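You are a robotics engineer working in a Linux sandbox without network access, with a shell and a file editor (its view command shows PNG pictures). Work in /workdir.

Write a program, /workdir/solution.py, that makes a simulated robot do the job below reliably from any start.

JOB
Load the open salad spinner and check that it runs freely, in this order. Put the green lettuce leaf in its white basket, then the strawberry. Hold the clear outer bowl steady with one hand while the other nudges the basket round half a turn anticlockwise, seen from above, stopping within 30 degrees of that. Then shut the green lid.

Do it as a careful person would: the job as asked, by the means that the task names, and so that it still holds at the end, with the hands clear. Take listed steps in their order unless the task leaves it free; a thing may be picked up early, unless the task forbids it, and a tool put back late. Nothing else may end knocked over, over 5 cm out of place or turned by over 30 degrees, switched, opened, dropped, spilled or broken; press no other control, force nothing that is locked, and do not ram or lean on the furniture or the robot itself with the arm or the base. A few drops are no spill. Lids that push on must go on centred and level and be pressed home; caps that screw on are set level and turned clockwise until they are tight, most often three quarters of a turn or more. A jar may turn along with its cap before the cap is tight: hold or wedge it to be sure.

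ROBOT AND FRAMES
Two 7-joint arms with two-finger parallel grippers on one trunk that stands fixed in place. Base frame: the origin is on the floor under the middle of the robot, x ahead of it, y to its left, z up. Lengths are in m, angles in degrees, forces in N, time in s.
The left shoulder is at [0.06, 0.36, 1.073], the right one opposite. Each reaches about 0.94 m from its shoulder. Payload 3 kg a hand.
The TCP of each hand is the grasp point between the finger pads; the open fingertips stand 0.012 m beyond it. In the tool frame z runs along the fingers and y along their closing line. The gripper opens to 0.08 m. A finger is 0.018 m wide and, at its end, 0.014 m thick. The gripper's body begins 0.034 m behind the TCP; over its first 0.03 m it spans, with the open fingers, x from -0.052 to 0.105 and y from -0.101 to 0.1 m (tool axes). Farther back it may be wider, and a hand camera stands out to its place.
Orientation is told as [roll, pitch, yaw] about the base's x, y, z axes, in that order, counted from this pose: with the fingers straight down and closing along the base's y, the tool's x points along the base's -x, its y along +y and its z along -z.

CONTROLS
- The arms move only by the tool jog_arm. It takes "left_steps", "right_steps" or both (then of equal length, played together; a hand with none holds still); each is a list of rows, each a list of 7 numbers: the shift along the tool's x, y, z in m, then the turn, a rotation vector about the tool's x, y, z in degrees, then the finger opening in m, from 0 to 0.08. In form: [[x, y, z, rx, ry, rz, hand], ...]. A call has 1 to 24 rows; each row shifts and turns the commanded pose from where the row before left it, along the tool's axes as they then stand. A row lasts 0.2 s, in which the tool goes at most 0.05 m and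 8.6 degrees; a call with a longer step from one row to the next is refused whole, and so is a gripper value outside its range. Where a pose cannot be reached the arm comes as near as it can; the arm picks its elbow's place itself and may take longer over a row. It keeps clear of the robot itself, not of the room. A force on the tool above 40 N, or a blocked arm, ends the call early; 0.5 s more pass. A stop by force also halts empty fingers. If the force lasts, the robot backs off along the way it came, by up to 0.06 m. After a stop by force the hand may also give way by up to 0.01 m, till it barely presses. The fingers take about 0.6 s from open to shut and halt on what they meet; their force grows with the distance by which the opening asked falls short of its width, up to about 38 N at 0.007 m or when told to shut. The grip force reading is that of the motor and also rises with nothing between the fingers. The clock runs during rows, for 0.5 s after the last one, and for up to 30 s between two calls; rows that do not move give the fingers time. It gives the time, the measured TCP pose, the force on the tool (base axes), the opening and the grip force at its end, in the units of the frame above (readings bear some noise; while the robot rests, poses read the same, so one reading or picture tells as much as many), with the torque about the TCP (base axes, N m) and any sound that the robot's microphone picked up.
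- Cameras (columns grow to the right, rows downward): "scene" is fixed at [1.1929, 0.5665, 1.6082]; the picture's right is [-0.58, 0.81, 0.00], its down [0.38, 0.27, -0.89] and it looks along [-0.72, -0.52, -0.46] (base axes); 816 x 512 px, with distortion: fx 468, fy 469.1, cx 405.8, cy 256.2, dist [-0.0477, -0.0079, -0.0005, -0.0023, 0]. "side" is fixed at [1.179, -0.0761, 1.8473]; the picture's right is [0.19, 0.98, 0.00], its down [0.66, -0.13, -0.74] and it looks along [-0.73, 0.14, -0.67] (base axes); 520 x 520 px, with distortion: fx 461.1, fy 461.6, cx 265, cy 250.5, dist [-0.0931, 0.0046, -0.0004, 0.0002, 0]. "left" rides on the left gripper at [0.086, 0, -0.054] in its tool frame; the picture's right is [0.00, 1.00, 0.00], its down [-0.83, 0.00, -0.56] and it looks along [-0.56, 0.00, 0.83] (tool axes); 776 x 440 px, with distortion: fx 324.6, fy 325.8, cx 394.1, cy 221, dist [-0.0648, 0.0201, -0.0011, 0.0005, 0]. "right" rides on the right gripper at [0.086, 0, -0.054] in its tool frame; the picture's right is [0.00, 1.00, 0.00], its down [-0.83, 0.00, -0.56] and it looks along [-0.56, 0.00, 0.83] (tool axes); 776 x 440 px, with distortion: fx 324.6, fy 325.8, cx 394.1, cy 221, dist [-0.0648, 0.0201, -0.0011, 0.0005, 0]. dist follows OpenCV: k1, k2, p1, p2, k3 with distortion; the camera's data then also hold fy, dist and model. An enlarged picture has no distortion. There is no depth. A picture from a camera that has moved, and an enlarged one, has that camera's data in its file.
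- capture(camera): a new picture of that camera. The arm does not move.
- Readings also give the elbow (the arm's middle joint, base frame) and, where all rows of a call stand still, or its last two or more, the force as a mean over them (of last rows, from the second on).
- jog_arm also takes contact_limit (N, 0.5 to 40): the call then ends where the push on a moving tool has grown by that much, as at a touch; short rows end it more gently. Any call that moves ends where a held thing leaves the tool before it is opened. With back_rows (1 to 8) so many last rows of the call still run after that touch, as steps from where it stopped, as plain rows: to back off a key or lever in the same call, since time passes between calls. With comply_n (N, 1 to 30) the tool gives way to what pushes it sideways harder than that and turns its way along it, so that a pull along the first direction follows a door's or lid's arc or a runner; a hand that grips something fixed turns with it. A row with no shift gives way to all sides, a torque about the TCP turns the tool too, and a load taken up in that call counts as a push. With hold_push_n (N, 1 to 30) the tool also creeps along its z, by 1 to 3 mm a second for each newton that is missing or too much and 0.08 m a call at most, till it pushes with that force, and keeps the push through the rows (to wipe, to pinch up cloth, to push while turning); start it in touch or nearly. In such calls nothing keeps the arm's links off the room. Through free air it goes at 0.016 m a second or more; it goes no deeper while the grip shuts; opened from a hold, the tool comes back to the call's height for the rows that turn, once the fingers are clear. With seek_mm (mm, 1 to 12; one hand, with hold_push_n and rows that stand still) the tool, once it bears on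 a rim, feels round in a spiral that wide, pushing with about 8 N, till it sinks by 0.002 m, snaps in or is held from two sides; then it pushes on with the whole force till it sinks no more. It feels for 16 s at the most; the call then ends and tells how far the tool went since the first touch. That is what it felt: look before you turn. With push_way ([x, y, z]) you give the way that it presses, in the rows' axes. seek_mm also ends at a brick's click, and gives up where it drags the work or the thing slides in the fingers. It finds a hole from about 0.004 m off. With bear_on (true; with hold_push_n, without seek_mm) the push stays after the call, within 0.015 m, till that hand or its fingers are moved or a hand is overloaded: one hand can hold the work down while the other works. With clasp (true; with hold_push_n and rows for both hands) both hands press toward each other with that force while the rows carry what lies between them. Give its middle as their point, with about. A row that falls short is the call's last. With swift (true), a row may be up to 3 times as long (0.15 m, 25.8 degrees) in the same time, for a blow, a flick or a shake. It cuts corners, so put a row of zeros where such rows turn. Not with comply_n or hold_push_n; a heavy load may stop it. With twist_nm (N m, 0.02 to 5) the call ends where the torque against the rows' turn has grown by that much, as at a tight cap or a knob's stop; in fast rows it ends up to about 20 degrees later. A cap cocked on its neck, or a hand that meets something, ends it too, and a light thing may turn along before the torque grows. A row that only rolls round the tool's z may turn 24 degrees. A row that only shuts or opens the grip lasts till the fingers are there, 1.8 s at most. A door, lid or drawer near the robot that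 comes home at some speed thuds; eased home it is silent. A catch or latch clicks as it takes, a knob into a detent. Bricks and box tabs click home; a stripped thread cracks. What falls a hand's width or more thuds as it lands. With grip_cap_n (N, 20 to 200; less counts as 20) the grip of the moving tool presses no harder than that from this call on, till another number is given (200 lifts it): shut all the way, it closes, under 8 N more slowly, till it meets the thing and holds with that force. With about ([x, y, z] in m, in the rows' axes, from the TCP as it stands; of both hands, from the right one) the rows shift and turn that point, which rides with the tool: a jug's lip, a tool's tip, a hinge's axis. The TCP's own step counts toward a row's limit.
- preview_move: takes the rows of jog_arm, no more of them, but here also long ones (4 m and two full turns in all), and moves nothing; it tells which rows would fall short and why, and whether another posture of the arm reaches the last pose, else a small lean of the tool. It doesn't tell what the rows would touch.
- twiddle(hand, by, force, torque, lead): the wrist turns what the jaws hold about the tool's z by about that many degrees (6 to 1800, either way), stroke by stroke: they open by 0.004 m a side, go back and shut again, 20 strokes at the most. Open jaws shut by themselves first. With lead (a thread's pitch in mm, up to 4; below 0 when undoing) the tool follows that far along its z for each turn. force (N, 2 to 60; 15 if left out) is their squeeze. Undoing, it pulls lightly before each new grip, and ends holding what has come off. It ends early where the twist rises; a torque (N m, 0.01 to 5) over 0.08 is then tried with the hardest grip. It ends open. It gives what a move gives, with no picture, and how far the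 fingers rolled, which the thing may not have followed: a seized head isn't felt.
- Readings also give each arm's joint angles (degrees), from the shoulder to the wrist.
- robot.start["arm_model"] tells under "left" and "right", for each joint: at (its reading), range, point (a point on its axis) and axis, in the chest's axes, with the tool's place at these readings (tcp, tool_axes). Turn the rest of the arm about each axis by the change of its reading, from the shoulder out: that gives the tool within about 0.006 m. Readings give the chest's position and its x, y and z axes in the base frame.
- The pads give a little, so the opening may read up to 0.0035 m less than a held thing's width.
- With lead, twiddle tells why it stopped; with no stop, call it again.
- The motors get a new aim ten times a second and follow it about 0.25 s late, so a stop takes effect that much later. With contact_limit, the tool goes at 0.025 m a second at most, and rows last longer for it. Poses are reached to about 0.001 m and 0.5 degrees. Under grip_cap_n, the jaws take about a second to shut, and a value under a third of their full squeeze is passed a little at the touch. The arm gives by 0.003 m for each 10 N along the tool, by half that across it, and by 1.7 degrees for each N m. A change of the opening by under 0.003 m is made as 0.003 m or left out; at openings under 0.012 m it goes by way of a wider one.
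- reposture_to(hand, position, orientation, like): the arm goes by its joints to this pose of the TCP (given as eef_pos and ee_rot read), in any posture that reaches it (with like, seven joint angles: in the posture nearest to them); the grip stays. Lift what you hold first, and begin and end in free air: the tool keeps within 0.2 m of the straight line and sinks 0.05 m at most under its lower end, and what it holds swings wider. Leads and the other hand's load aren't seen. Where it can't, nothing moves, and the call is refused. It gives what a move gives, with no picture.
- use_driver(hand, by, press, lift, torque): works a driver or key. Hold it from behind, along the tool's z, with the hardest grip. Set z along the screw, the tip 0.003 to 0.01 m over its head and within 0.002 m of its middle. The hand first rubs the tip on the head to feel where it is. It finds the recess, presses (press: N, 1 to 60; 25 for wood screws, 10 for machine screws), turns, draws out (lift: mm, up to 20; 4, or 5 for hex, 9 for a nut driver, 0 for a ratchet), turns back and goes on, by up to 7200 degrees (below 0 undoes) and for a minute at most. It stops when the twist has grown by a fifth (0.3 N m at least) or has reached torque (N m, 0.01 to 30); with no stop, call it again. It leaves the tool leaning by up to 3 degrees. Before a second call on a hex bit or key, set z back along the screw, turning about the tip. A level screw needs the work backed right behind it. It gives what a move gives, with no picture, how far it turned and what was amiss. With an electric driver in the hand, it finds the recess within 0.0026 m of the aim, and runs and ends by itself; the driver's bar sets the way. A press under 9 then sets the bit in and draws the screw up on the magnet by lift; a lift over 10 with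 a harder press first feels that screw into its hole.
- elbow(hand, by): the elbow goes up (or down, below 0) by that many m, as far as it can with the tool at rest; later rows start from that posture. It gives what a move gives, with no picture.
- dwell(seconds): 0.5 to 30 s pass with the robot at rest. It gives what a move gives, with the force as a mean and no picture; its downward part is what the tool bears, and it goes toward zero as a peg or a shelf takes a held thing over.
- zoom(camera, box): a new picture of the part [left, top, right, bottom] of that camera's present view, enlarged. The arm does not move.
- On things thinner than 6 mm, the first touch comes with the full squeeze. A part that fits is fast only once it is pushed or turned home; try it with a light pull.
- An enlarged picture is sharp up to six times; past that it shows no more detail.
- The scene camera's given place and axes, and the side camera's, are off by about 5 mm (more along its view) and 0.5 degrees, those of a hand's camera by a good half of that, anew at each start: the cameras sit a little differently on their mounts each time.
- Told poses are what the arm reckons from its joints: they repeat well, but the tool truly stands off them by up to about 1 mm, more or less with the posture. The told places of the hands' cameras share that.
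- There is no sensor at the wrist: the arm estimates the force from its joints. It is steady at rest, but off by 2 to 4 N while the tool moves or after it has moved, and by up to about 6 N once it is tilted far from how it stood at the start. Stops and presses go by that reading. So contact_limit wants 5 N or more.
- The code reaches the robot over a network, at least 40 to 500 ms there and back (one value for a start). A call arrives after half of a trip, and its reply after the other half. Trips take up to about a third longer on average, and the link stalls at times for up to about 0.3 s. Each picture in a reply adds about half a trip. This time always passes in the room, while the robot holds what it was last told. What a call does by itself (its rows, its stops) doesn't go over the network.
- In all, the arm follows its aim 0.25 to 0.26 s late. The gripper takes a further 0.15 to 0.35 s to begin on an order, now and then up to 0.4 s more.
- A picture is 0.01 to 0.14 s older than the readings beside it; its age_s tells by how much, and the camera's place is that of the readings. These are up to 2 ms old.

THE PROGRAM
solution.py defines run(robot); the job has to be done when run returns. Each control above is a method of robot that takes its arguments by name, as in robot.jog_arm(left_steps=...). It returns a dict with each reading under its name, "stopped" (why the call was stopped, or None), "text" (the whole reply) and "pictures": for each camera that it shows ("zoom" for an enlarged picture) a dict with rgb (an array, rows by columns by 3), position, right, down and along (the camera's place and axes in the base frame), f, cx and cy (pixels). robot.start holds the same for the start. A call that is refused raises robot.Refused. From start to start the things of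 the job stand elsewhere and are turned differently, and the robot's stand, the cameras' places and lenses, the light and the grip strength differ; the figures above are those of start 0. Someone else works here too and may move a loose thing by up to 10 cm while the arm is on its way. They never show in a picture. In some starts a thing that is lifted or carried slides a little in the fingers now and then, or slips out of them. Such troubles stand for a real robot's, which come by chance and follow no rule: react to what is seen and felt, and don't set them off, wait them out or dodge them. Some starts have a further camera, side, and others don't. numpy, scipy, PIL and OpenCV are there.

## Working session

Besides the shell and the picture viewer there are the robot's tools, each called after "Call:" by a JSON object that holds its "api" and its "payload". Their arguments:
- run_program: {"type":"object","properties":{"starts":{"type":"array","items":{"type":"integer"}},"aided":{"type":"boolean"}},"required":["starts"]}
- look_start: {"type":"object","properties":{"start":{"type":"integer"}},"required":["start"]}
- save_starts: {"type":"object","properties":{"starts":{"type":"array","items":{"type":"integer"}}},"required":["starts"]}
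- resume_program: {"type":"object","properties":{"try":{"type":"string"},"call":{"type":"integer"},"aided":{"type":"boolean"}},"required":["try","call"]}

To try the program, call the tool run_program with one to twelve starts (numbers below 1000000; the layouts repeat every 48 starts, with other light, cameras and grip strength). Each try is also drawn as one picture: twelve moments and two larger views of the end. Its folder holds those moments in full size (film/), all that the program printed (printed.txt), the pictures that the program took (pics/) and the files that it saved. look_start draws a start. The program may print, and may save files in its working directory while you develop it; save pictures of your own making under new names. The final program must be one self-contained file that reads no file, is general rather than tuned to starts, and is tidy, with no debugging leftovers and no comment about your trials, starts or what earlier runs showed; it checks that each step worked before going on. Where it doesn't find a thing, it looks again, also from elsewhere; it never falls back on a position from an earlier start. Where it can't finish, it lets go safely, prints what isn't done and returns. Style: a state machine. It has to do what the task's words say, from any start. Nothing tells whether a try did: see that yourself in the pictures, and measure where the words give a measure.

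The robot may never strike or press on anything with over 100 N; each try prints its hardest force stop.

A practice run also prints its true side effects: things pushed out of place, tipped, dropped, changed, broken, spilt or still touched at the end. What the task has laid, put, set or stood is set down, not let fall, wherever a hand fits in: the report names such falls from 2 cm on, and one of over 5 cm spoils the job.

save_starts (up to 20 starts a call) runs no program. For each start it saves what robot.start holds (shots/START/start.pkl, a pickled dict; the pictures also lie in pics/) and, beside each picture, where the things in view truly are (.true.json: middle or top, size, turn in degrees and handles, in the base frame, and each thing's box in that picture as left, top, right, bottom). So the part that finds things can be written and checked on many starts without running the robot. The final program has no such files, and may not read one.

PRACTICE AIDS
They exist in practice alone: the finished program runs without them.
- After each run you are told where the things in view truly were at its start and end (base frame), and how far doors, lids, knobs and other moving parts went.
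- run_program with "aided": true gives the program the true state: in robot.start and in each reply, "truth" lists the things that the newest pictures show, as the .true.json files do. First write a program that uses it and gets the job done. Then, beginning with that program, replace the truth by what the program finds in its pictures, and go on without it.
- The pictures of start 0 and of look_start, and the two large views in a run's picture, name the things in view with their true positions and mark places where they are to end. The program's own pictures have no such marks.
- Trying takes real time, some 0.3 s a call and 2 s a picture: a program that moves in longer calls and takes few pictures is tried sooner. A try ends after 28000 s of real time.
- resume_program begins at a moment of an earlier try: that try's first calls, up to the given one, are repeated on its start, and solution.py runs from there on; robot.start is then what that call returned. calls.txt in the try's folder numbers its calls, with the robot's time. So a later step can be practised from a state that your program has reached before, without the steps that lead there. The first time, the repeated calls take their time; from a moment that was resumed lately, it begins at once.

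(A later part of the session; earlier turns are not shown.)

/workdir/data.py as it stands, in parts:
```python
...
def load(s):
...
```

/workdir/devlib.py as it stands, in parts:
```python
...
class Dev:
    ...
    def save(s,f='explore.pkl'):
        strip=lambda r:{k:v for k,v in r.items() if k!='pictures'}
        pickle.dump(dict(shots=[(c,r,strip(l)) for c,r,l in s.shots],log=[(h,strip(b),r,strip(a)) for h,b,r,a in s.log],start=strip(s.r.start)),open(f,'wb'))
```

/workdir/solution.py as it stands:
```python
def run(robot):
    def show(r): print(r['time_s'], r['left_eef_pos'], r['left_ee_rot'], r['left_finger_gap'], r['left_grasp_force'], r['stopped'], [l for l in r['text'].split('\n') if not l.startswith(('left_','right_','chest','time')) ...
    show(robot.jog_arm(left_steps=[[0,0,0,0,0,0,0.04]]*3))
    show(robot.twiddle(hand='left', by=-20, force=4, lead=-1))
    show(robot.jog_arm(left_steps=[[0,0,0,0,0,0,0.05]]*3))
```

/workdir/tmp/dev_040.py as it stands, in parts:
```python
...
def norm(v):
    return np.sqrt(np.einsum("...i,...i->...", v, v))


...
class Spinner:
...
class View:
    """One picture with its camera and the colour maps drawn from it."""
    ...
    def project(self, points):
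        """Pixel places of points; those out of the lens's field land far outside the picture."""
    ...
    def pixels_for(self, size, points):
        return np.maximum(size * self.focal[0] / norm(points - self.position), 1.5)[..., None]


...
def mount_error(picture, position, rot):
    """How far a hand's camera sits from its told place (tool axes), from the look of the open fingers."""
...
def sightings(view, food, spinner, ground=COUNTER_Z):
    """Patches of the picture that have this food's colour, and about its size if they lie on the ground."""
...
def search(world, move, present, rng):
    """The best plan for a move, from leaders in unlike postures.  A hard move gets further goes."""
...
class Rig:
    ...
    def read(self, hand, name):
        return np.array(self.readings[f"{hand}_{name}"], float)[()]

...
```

View /workdir/tmp/v1.png

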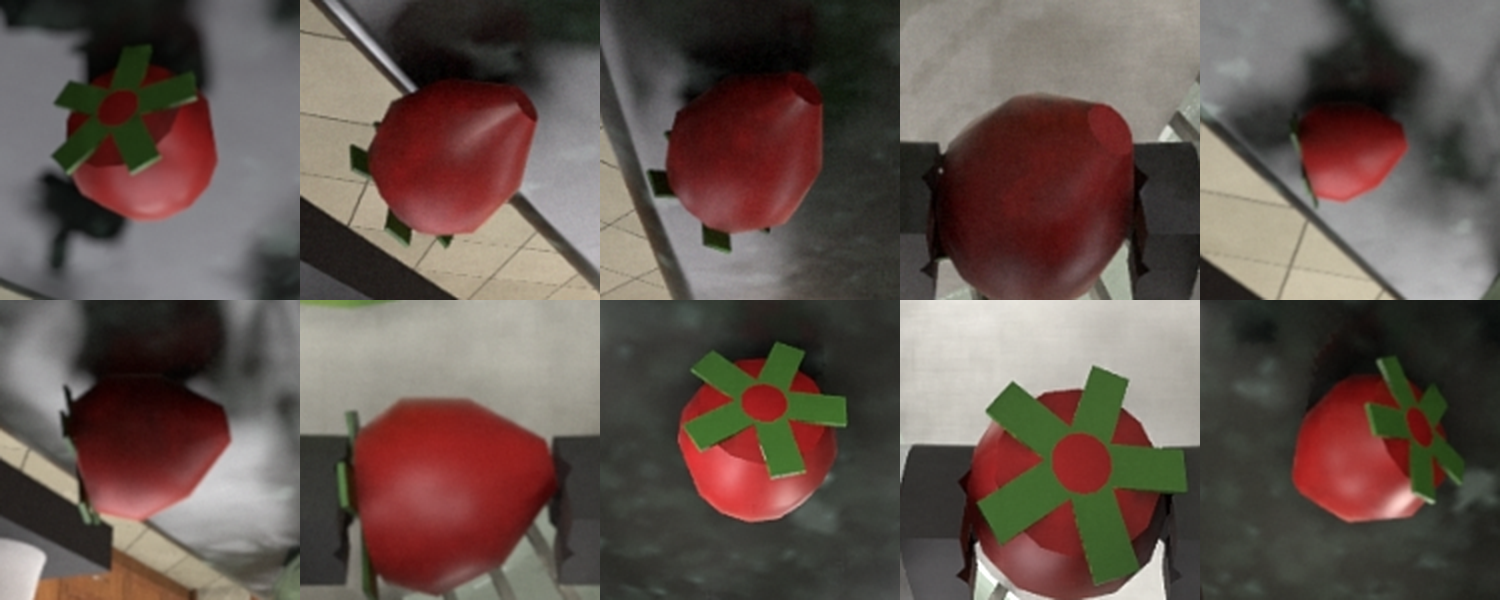

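```bash
cd /workdir; cp tmp/dev_040.py solution.py; cat > t34.py <<'EOF'
"""collect close berry crops with truth"""
import sys,glob,json,re,pickle,numpy as np
from PIL import Image
import solution as S
out=[]
def pose(j):
    c,s=np.cos(S.CAMERA_LEAN),np.sin(S.CAMERA_LEAN)
    rot=np.array([j[k] for k in ('right','down','along')]).T@np.array([[0,1,0],[-c,0,-s],[-s,0,c]])
    return np.array(j['position'])-rot@S.CAMERA_PLACE,rot
for r in sorted(glob.glob('runs/03[2469]_start*')+glob.glob('runs/04[0]_start*')+glob.glob('runs/02[0-9]_start*')):
    try: txt=open(r+'/printed.txt').read(); mt={}
    except: continue
    tr=[(np.array(eval(a)),float(b),int(c)) for a,b,c in re.findall(r'strawberry \((\[.*?\]), (\S+), (\d+)',txt)]
    tr=[t for t in tr if t[0][2]<0.918]
    sp=re.search(r'spinner \[ ?(\S+) +(\S+) *\] (\S+)',txt)
    if not tr or not sp or not glob.glob(r+'/pics/000_left.json'): continue
    spn=S.Spinner(np.array([float(sp[1]),float(sp[2]),0]),np.radians(float(sp[3])))
    for h in S.HANDS:
        j=json.load(open(r+'/pics/000_%s.json'%h)); j['rgb']=np.array(Image.open(r+'/pics/000_%s.png'%h).convert('RGB'))
        mt[h]=S.mount_error(j,*pose(j))
    seen=[]
    for f in sorted(glob.glob(r+'/pics/*.png')):
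        if not ('left' in f or 'right' in f): continue
        j=json.load(open(f[:-4]+'.json'))
        if min(S.norm(t[0]-j['position']) for t in tr)>0.3 or any(S.norm(np.array(j['position'])-p)<0.01 for p in seen): continue
        seen.append(np.array(j['position']))
        j['rgb']=np.array(Image.open(f).convert('RGB')); shift=pose(j)[1]@mt['left' if 'left' in f else 'right']
        for s in S.sightings(S.View(j,shift),S.BERRY,spn):
            t=min(tr,key=lambda t:S.norm(t[0]-s.position))
            if S.norm(t[0]-s.position)<0.008: out.append((f,shift,spn.centre,spn.facing,t))
pickle.dump(out,open('tmp/berries.pkl','wb')); print(len(out))
EOF
export OMP_NUM_THREADS=1 OPENBLAS_NUM_THREADS=1; python t34.py; python - <<'EOF'
import pickle,json,numpy as np,cv2
from PIL import Image
import solution as S
B=pickle.load(open('tmp/berries.pkl','rb'))
W=Image.new('RGB',(1600,1000))
for k,(f,shift,c,fa,t) in enumerate(B[::2][:40]):
    j=json.load(open(f[:-4]+'.json')); im=Image.open(f).convert('RGB'); j['rgb']=np.array(im); v=S.View(j,shift)
    x,y=v.project(t[0]); r=v.pixels_for(0.03,t[0])[0]
    h,s,val=cv2.split(cv2.cvtColor(v.rgb,cv2.COLOR_RGB2HSV))
    m=(np.abs(h-95)<35)&(s>0.42)&(val>25)
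    a=np.array(im); a[m]=(0,255,255)
    W.paste(Image.fromarray(a).crop((x-r,y-r,x+r,y+r)).resize((200,200),Image.LANCZOS),(200*(k%8),200*(k//8)))
W.save('tmp/v1.png')
EOF
```

```text
65
```

View /workdir/tmp/v1.png

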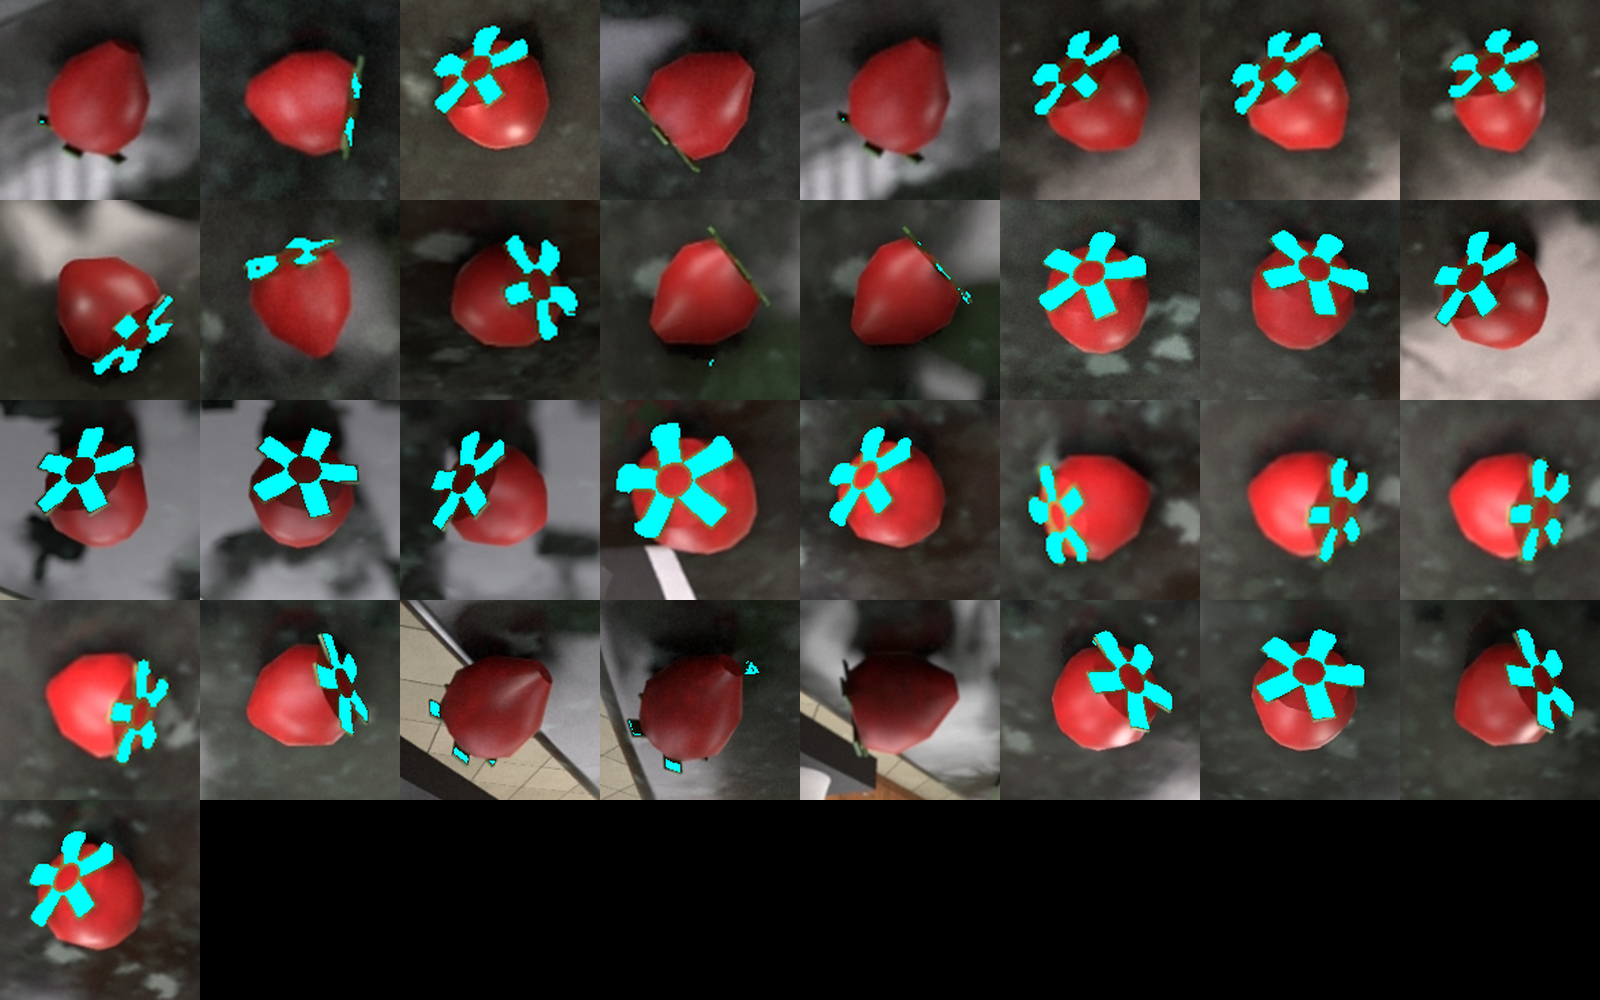

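```bash
cd /workdir; wc -l src/*.py; cat src/a_base.py src/b_vision.py
```

```text
  159 src/a_base.py
  290 src/b_vision.py
  317 src/c_arm.py
  127 src/d_moves.py
  110 src/e_rig.py
  468 src/f_job.py
   40 src/z_dev.py
 1511 total
"""Load a salad spinner, turn its basket half a turn while holding the bowl, and shut the lid.

The job is a state machine (class Job).  It rests on a model of the spinner that is fitted to the
pictures, and on a model of the arms with which every move is checked before it is made.
Lengths are in metres and angles in radians, unless a name or a comment says otherwise.
"""
from collections import Counter
from dataclasses import dataclass, replace

import cv2
import numpy as np
from scipy.ndimage import map_coordinates
from scipy.sparse.csgraph import dijkstra
from scipy.spatial.distance import cdist
from scipy.spatial.transform import Rotation

HANDS = ("left", "right")
X, Y, Z = IDENTITY = np.eye(3)
FINGERS_DOWN = np.diag([-1.0, 1.0, -1.0])
rad = np.radians

# Heights in the base frame and sizes of the things.
COUNTER_Z = 0.900
FLOOR_Z = 0.916                       # the basket's floor
RING_R, RING_Z = 0.1045, 1.0133       # the middle of the basket's top ring
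RING_TOP = 1.015
RIM_R, RIM_Z = 0.120, 1.020           # the middle of the bowl's wall, at its rim
WALL_LEAN, FLAT = rad(11.8), rad(30)  # the wall is made of twelve flats, with a corner at the hinge
HINGE_R, HINGE_Z = 0.135, 1.026
LID_R, LID_HALF, LID_OPEN = 0.125, 0.005, rad(105)
TAB_END, TAB_WIDTH = 0.283, 0.050     # the lid's tab: its end from the hinge, and its width
FINGERTIP, FINGER_HALF = 0.0115, 0.009


@dataclass(frozen=True)
class Food:
    name: str
    length: float
    width: float
    height: float
    reach: float                      # from its widest place to its far end
    grip: float                       # N: enough to hold it, and well short of denting it

    def balls(self, seen):
        """Spheres (x, y, z, radius) that cover it where it was seen lying."""
        middle, end = seen.position + (self.height - self.width) / 2 * Z, self.reach - self.width / 2
        return beads((middle - end * heading(seen.axis), middle + end * heading(seen.axis), self.width / 2, 3))


LEAF = Food("lettuce leaf", 0.088, 0.043, 0.009, 0.058, 1.2)
BERRY = Food("strawberry", 0.034, 0.031, 0.029, 0.019, 2.0)


class Trouble(Exception):
    """A step did not work as planned."""


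# ---------------------------------------------------------------- geometry

def norm(v):
    return np.sqrt(np.einsum("...i,...i->...", v, v))


def unit(v):
    return v / (norm(v)[..., None] + 1e-12)


def wrap(angle):
    return (angle + np.pi) % (2 * np.pi) - np.pi


def heading(angle):
    """The level unit vector at this angle from the base's x."""
    return np.stack([np.cos(angle), np.sin(angle), np.zeros_like(angle)], -1)


def turn(axis, angle):
    """Rotation matrices about one unit axis."""
    x, y, z = axis
    k, angle = np.array([[0, -z, y], [z, 0, -x], [-y, x, 0]]), np.asarray(angle)[..., None, None]
    return IDENTITY + np.sin(angle) * k + (1 - np.cos(angle)) * (k @ k)


def apply(rot, v):
    return np.einsum("...ij,...j->...i", rot, v)


def grid(*axes):
    return np.stack(np.meshgrid(*axes, indexing="ij"), -1).reshape(-1, len(axes))


def to_segment(points, a, b):
    a, way = np.asarray(a), np.subtract(b, a)
    along = np.clip((points - a) @ way / (way @ way), 0, 1)
    return norm(points - a - along[..., None] * way)


def to_box(*excess):
    """Signed distance to a box, from how far a point lies outside it along each axis."""
    outside = np.sqrt(sum(np.maximum(e, 0) ** 2 for e in excess))
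    return outside + np.minimum(np.maximum.reduce(excess), 0)


def beads(*strings):
    """Spheres (x, y, z, radius) set along lines, each given as (from, to, radius, count)."""
    return np.vstack([np.c_[np.linspace(a, b, count), np.full(count, r)] for a, b, r, count in strings])


def lid_frame(centre, facing, angle):
    """Hinge point, and the axes from hinge to tab, along the hinge and out of the lid's top."""
    out, angle = heading(facing), np.asarray(angle)[..., None]
    hinge = centre + HINGE_R * out + HINGE_Z * Z
    radial = np.sin(angle) * Z - np.cos(angle) * out
    return hinge, radial, np.cross(out, Z), np.cos(angle) * Z + np.sin(angle) * out


@dataclass(frozen=True)
class Spinner:
    centre: np.ndarray                # the basket's axis, at z = 0
    facing: float                     # the direction from there to the hinge
    lid: float = LID_OPEN

    def frame(self, angle=None):
        return lid_frame(self.centre, self.facing, self.lid if angle is None else angle)

    def is_like(self, other):
        return (norm(self.centre - other.centre) < 0.012 and abs(wrap(self.facing - other.facing)) < rad(4)
                and abs(self.lid - other.lid) < rad(4))

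    def to_bowl(self, points):
        d = points - self.centre
        section = np.stack([np.hypot(d[..., 0], d[..., 1]), d[..., 2]], -1)
        outer = to_segment(section, (0.098, COUNTER_Z), (RIM_R + 0.001, RIM_Z - 0.003))
        inner = to_segment(section, (0.083, FLOOR_Z), (RING_R, RING_TOP - 0.003))
        return np.minimum(outer, inner) - 0.004

    def to_lid(self, points, angle=None):
        """Distance to the lid with its hinge, tab and crank."""
        hinge, *axes = self.frame(angle)
        r, s, n = (np.einsum("...i,...i->...", points - hinge, axis) for axis in axes)
        s, from_middle = np.abs(s), np.hypot(r - HINGE_R, s)
        return np.minimum.reduce([
            to_box(from_middle - LID_R, np.abs(n) - LID_HALF - 0.001),
            to_box(np.abs(r - HINGE_R) - (TAB_END - HINGE_R), s - TAB_WIDTH / 2, np.abs(n) - LID_HALF),
            to_box(np.hypot(r, n) - 0.018, s - 0.033),
            to_box(np.abs(r - 0.11) - 0.048, s - 0.022, np.abs(n - 0.017) - 0.016),
            to_box(np.hypot(r - 0.075, s) - 0.018, np.abs(n - 0.05) - 0.05)])

    def outlines(self):
        """Point sets whose hulls cover the opaque green parts, with some room to spare."""
        hinge, *axes = self.frame()
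        a = np.linspace(0, 2 * np.pi, 24)
        disc = np.c_[HINGE_R + (LID_R + 0.008) * np.cos(a), (LID_R + 0.008) * np.sin(a), 0 * a]
        parts = (np.r_[disc + 0.012 * Z, disc - 0.012 * Z],
                 grid((0.25, TAB_END + 0.012), (-0.036, 0.036), (-0.014, 0.014)),
                 grid((-0.034, 0.02), (-0.042, 0.042), (-0.024, 0.024)))
        return [hinge + part @ np.array(axes) for part in parts]


# ---------------------------------------------------------------- vision

# Where the dark pad meets the light finger, on the open finger at +y (tool frame).
PAD_EDGES = np.array([[[0.0062, 0.05074, 0.0072], [0.0062, 0.05082, -0.0036]],
                      [[0.0062, 0.04724, -0.0068], [0.0062, 0.04224, -0.0118]]])


class View:
    """One picture with its camera and the colour maps drawn from it."""

    def __init__(self, picture, shift=0.0, fixed=False):
        self.position = np.asarray(picture["position"]) + shift
        self.axes = np.array([picture[k] for k in ("right", "down", "along")])
        self.focal = np.array([picture["f"], picture.get("fy", picture["f"])])
        self.middle = np.array([picture["cx"], picture["cy"]])
        self.dist = np.array(picture.get("dist", np.zeros(5)), float)
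        self.fixed = fixed
        self.rgb = cv2.GaussianBlur(np.asarray(picture["rgb"], np.float32), (0, 0), 0.7)
        hue, saturation, value = cv2.split(cv2.cvtColor(self.rgb, cv2.COLOR_RGB2HSV))
        self.light = np.log(self.rgb.min(2) + 15)
        self.green = (np.clip((32 - np.abs(hue - 94)) / 6, 0, 1) * np.clip((saturation - 0.2) / 0.12, 0, 1)
                      * np.clip((value - 35) / 20, 0, 1))
        self.leafy = (np.abs(hue - 88) < 26) & (saturation > 0.3) & (value > 70)
        self.red = ((hue < 9) | (hue > 340)) & (saturation > 0.5) & (value > 50)

    def colour_of(self, food):
        return self.leafy if food is LEAF else self.red

    def project(self, points):
        """Pixel places of points; those out of the lens's field land far outside the picture."""
        d = (points - self.position) @ self.axes.T
        depth = np.maximum(d[..., 2], 1e-3)
        x, y = d[..., 0] / depth, d[..., 1] / depth
        r2 = np.minimum(x * x + y * y, 2.5)
        k1, k2, p1, p2, k3 = self.dist
        scale = 1 + r2 * (k1 + r2 * (k2 + r2 * k3))
        inside = r2 < 2.5
        bent = np.stack([x * scale + inside * (2 * p1 * x * y + p2 * (r2 + 2 * x * x)),
                         y * scale + inside * (2 * p2 * x * y + p1 * (r2 + 2 * y * y))], -1)
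        return np.clip(self.middle + self.focal * bent, -2e4, 2e4)

    def rays(self, pixels):
        """Directions through pixels, of unit depth."""
        matrix = np.array([[self.focal[0], 0, self.middle[0]], [0, self.focal[1], self.middle[1]], [0, 0, 1]])
        flat = cv2.undistortPoints(np.asarray(pixels, float).reshape(-1, 1, 2), matrix, self.dist)[:, 0]
        return np.c_[flat, np.ones(len(flat))] @ self.axes

    def shows(self, pixels):
        return ((pixels > 1) & (pixels < np.array(self.light.shape[::-1]) - 2)).all(-1)

    @staticmethod
    def sample(image, pixels):
        return map_coordinates(image, [pixels[..., 1], pixels[..., 0]], output=np.float32, order=1, mode="nearest")

    def across(self, points, tangents):
        """Pixel places of points on a curve, and the curve's unit normals in the picture."""
        pixels = self.project(points)
        way = unit(self.project(points + 1e-3 * tangents) - pixels)
        return pixels, np.stack([way[..., 1], -way[..., 0]], -1)

    def pixels_for(self, size, points):
        return np.maximum(size * self.focal[0] / norm(points - self.position), 1.5)[..., None]


def climb(score, start, spans, rounds, count=7):
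    """The best point of score, by ever finer grids round the best one so far."""
    best, spans = np.array(start, float), np.array(spans, float)
    for _ in range(rounds):
        tried = best + grid(*(np.linspace(-s, s, count) for s in spans))
        values = score(tried)
        best, spans = tried[np.argmax(values)], spans * 3 / count
    return best, values.max()


def mount_error(picture, position, rot):
    """How far a hand's camera sits from its told place (tool axes), from the look of the open fingers."""
    view = View(picture)
    along = np.linspace(0, 1, 10)[:, None, None]
    edge = (PAD_EDGES[:, 0] + along * np.diff(PAD_EDGES, axis=1)[:, 0]).reshape(-1, 3)
    way = np.tile(unit(np.diff(PAD_EDGES, axis=1)[:, 0]), (10, 1))
    points, tangents = (np.r_[v, v * (1, -1, 1)] for v in (edge, way))
    side = np.sign(points[:, 1:2])

    def score(shifts):
        pixels, normal = view.across(position + (points - shifts[:, None]) @ rot.T, tangents @ rot.T)
        step = (view.sample(view.light, pixels + 1.2 * side * normal)
                - view.sample(view.light, pixels - 1.2 * side * normal))
        return np.tanh(step / 0.6).mean(1)

    rough, _ = climb(score, np.zeros(3), [0.009] * 3, 1, count=31)
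    shift, value = climb(score, rough, [0.0008] * 3, 3)
    return shift if value > 0.45 else np.zeros(3)


def ring_score(view, centres, width=0.0038):
    """How well a thin white ring shows round each of these axes."""
    a = np.linspace(0, 2 * np.pi, 72, endpoint=False)
    points = centres[:, None] + RING_R * heading(a) + RING_Z * Z
    pixels, normal = view.across(points, heading(a + np.pi / 2))
    aside = normal * view.pixels_for(width, points)
    on, before, after = (view.sample(view.light, pixels + k * aside) for k in (0, -1, 1))
    return (np.tanh((on - np.maximum(before, after)) / 0.25).clip(0) * view.shows(pixels)).mean(1)


def lid_score(view, centres, facings, angles, width=0.004):
    """How well the edge of a green disc shows, for each of these places of the lid."""
    hinge, radial, lateral, top = (v[..., None, :] for v in lid_frame(centres, facings, angles))
    a = np.linspace(0.25, 2 * np.pi - 0.25, 48)[:, None]
    middle, out = hinge + HINGE_R * radial, np.cos(a) * radial + np.sin(a) * lateral
    sight = middle + LID_R * out - view.position
    face = -np.sign((sight * out).sum(-1) * (sight * top).sum(-1))[..., None]
    points = middle + LID_R * out + face * LID_HALF * top
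    pixels, normal = view.across(points, np.cos(a) * lateral - np.sin(a) * radial)
    normal *= np.sign(((pixels - view.project(middle)) * normal).sum(-1))[..., None]
    score = 0
    for k in (0.5, 1.0):
        aside = k * normal * view.pixels_for(width, points)
        score = score + view.sample(view.green, pixels - aside) - view.sample(view.green, pixels + aside)
    return (score / 2 * view.shows(pixels)).mean(-1)


def fit_spinner(views, guess, span, swing):
    """The spinner's place near a guess that suits the pictures best, and its score."""
    def score(tried, width):
        centres = tried * (1, 1, 0)
        return sum((0.5 if view.fixed else 1.0) * (lid_score(view, centres, tried[:, 2], guess.lid, width)
                                                   + 2 * ring_score(view, centres)) for view in views)

    best, _ = climb(lambda t: score(t, span / 2), [*guess.centre[:2], guess.facing], [span, span, swing], 2)
    best, value = climb(lambda t: score(t, 0.004), best, [span / 3, span / 3, swing / 3], 3)
    return Spinner(best * (1, 1, 0), wrap(best[2]), guess.lid), value


def lid_angle(views, spinner):
    """How far the lid stands open."""
    angles = np.linspace(0, LID_OPEN, 106)
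    return angles[np.argmax(sum(lid_score(view, spinner.centre, spinner.facing, angles) for view in views))]


def find_spinner(views, known=None):
    """Search for the spinner: wide open anywhere, or with its lid moved where it is known.  Gives it with its score."""
    hinge, radial, _, _ = lid_frame(np.zeros(3), 0.0, LID_OPEN)
    setback, _, height = hinge + HINGE_R * radial
    middles = grid(np.arange(0.1, 1.2, 0.02), np.arange(-1.0, 1.0, 0.02), [height])
    votes = sum(view.sample(view.green, view.project(middles)) * view.shows(view.project(middles)) for view in views)
    middles = middles[votes >= min(0.5 * votes.max(), 1.5)][:1500]
    facings = np.tile(np.linspace(-np.pi, np.pi, 30, endpoint=False), len(middles))
    centres = np.repeat(middles, 30, 0) * (1, 1, 0) - setback * heading(facings)
    scores = sum(lid_score(view, centres, facings, LID_OPEN, 0.025) for view in views)
    fits = [fit_spinner(views, replace(known, lid=lid_angle(views, known)), 0.012, rad(4))] if known else []
    for _ in range(4):
        i = np.argmax(scores)
        fits.append(fit_spinner(views, Spinner(centres[i], facings[i]), 0.03, rad(10)))
        scores[norm(centres - centres[i]) < 0.06] = -np.inf
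    return max(fits, key=lambda fit: fit[1])


def centre_on_ring(view, spinner):
    """The spinner with its axis set right from a close picture, or None where the ring does not show there."""
    def score(tried):
        return ring_score(view, np.c_[tried, np.zeros(len(tried))])

    rough, _ = climb(score, spinner.centre[:2], [0.018] * 2, 1, count=25)
    best, value = climb(score, rough, [0.002] * 2, 3)
    dev_print("    ring score %.2f" % value)  # dev
    if value > 0.15 and norm(best - spinner.centre[:2]) < 0.015:
        return replace(spinner, centre=np.r_[best, 0])
    return None


def face_by_lid(view, spinner):
    """The spinner with its facing set right from a close picture, or None where the lid's edge does not show there."""
    (facing,), value = climb(lambda tried: lid_score(view, spinner.centre, tried[:, 0], spinner.lid),
                             [spinner.facing], [rad(5)], 2, count=21)
    dev_print("    lid score %.2f" % value)  # dev
    return replace(spinner, facing=facing) if value > 0.1 else None


@dataclass(frozen=True)
class Sighting:
    position: np.ndarray
    axis: float                       # the direction of the thing's length
    weight: float = 1.0
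    eyes: int = 1                     # from how many places it was seen


def hidden_by_lid(view, spinner):
    mask = np.zeros(view.light.shape, np.uint8)
    for part in spinner.outlines():
        part = part[(part - view.position) @ view.axes[2] > 0.01]
        if len(part) > 2:
            cv2.fillConvexPoly(mask, cv2.convexHull(view.project(part).astype(np.int32)), 1)
    return mask > 0


def sightings(view, food, spinner, ground=COUNTER_Z):
    """Patches of the picture that have this food's colour, and about its size if they lie on the ground."""
    hidden = hidden_by_lid(view, spinner)
    mask = (view.leafy & ~hidden if food is LEAF else view.red).astype(np.uint8)
    bridge = 3 if food is LEAF else int(0.008 * view.focal[0] / (view.position[2] - ground)) | 3      # spans a sepal
    mask = cv2.morphologyEx(mask, cv2.MORPH_CLOSE, np.ones((bridge, bridge)))
    mask = cv2.morphologyEx(mask, cv2.MORPH_OPEN, np.ones((2, 2)))
    count, labels, stats, _ = cv2.connectedComponentsWithStats(mask)
    near_lid = cv2.dilate(hidden.astype(np.uint8), np.ones((3, 3))) > 0
    found = []
    for label in np.flatnonzero(stats[:, cv2.CC_STAT_AREA] >= 20)[1:]:
        patch = (labels == label).astype(np.uint8)
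        if food is BERRY:
            cv2.fillConvexPoly(patch, cv2.convexHull(cv2.findNonZero(patch)), 1)
        rows, columns = np.nonzero(patch)
        pixels = np.c_[columns, rows] - 0.5
        rays = view.rays(pixels)
        if unit(rays)[:, 2].max() > -0.05:
            continue
        depth = (ground + food.height / 2 - view.position[2]) / rays[:, 2]
        if food is LEAF:
            points = view.position + depth[:, None] * rays
            position = np.average(points, 0, depth ** 3)
            spread, axes = np.linalg.eigh(np.cov(points[:, :2].T, aweights=depth ** 3))
            misfit = np.log(4 * np.sqrt(spread + 1e-9) / (food.width, food.length)) / (0.35, 0.25)
            axis = np.arctan2(axes[1, 1], axes[0, 1])
            skew = np.average(((points - position) @ heading(axis)) ** 3, 0, depth ** 3) / spread[1] ** 1.5
            position = position - np.clip(0.036 * skew, -0.01, 0.01) * heading(axis)      # to its widest place
        else:
            solid = norm(rays) ** -3 / view.focal.prod()
            sight = unit(np.average(unit(rays), 0, solid))
            distance = (ground + food.height / 2 - view.position[2]) / sight[2]
            position, axis = view.position + distance * sight, 0.0
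            outline = 4 * np.sqrt(np.linalg.eigvalsh(np.cov(unit(rays).T))[1:] + 1e-9)
            sizes = np.r_[2 * np.sqrt(solid.sum() / np.pi), outline] * distance
            misfit = np.log(sizes / (0.029, 0.027, 0.032)) / 0.3
        cut = near_lid[rows, columns].any() or not view.shows(pixels).all()
        weight = np.exp(-0.5 * (misfit ** 2).sum()) * (0.5 if cut else 1.0)
        if weight > 0.02 and position[0] > 0.1 and norm(position[:2]) < 1.25:
            found.append(Sighting(position, axis, weight))
    return found


def find_food(views, food, spinner):
    """The place on the counter where most pictures agree that the food lies, or None."""
    seen = [(s, view) for view in views for s in sightings(view, food, spinner)
            if 0.1 < norm(s.position[:2] - spinner.centre[:2]) < 0.8]
    best = None
    for one, _ in seen:
        group = [(s, view) for s, view in seen if norm(s.position - one.position) < 0.04]
        eyes = len({tuple(view.position.round(1)) for _, view in group})
        support = sum(s.weight for s, _ in group) + 0.3 * (eyes - 1)
        if support > 0.3 and (best is None or support > best.weight):
            trust = np.array([s.weight * ((view.position - s.position)[2] / norm(view.position - s.position) ** 2) ** 2
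                              * (0.3 if view.fixed else 1.0) for s, view in group])
            axis = np.angle(trust @ np.exp(2j * np.array([s.axis for s, _ in group]))) / 2
            best = Sighting(np.average([s.position for s, _ in group], 0, trust), axis, support, eyes)
    return best


def between_fingers(view, food, position, rot):
    """Whether a hand's own picture shows this food between its pads."""
    spots = position + grid(*[np.linspace(-0.008, 0.008, 5)] * 2, [0.005]) @ rot.T
    return view.sample(view.colour_of(food).astype(np.float32), view.project(spots)).mean() > 0.15


class Contents:
    """What a picture from above shows in the basket, mapped by radius and bearing."""
    RADII, BEARINGS = np.arange(0.001, 0.088, 0.002), rad(np.arange(360.0))
    SPOTS = RADII[:, None, None] * heading(BEARINGS)
    AREAS = RADII[:, None] * 0.002 * rad(1)

    def __init__(self, view, spinner):
        self.centre, self.maps = spinner.centre, {}
        for food, mask in ((LEAF, view.leafy & ~hidden_by_lid(view, spinner)), (BERRY, view.red)):
            pixels = view.project(spinner.centre + self.SPOTS + (FLOOR_Z + food.height / 2) * Z)
            share = view.sample(mask.astype(np.float32), pixels) * view.shows(pixels)
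            self.maps[food] = share * self.AREAS / (np.pi / 4 * food.length * food.width)

    def holds(self, food):
        return self.maps[food].sum() > 0.25

    def length_of(self, food):
        """The two ends of the food's middle line."""
        spots, weights = self.SPOTS.reshape(-1, 3), self.maps[food].ravel()
        spread, axes = np.linalg.eigh(np.cov(spots.T, aweights=weights))
        return self.centre + np.average(spots, 0, weights) + np.outer((-1.5, 1.5), np.sqrt(spread[2]) * axes[:, 2])

    def turned_since(self, before, expected):
        """The angle near the expected one by which the contents have gone round, anticlockwise."""
        match = 0.1 * np.cos(self.BEARINGS - expected)
        for food, worth in ((LEAF, 1.0), (BERRY, 0.5)):
            now, then = (np.fft.rfft(np.sqrt(contents.maps[food])) for contents in (self, before))
            match = match + worth * np.fft.irfft(now * then.conj()).sum(0)
        return expected + wrap(self.BEARINGS[np.argmax(match)] - expected)
```

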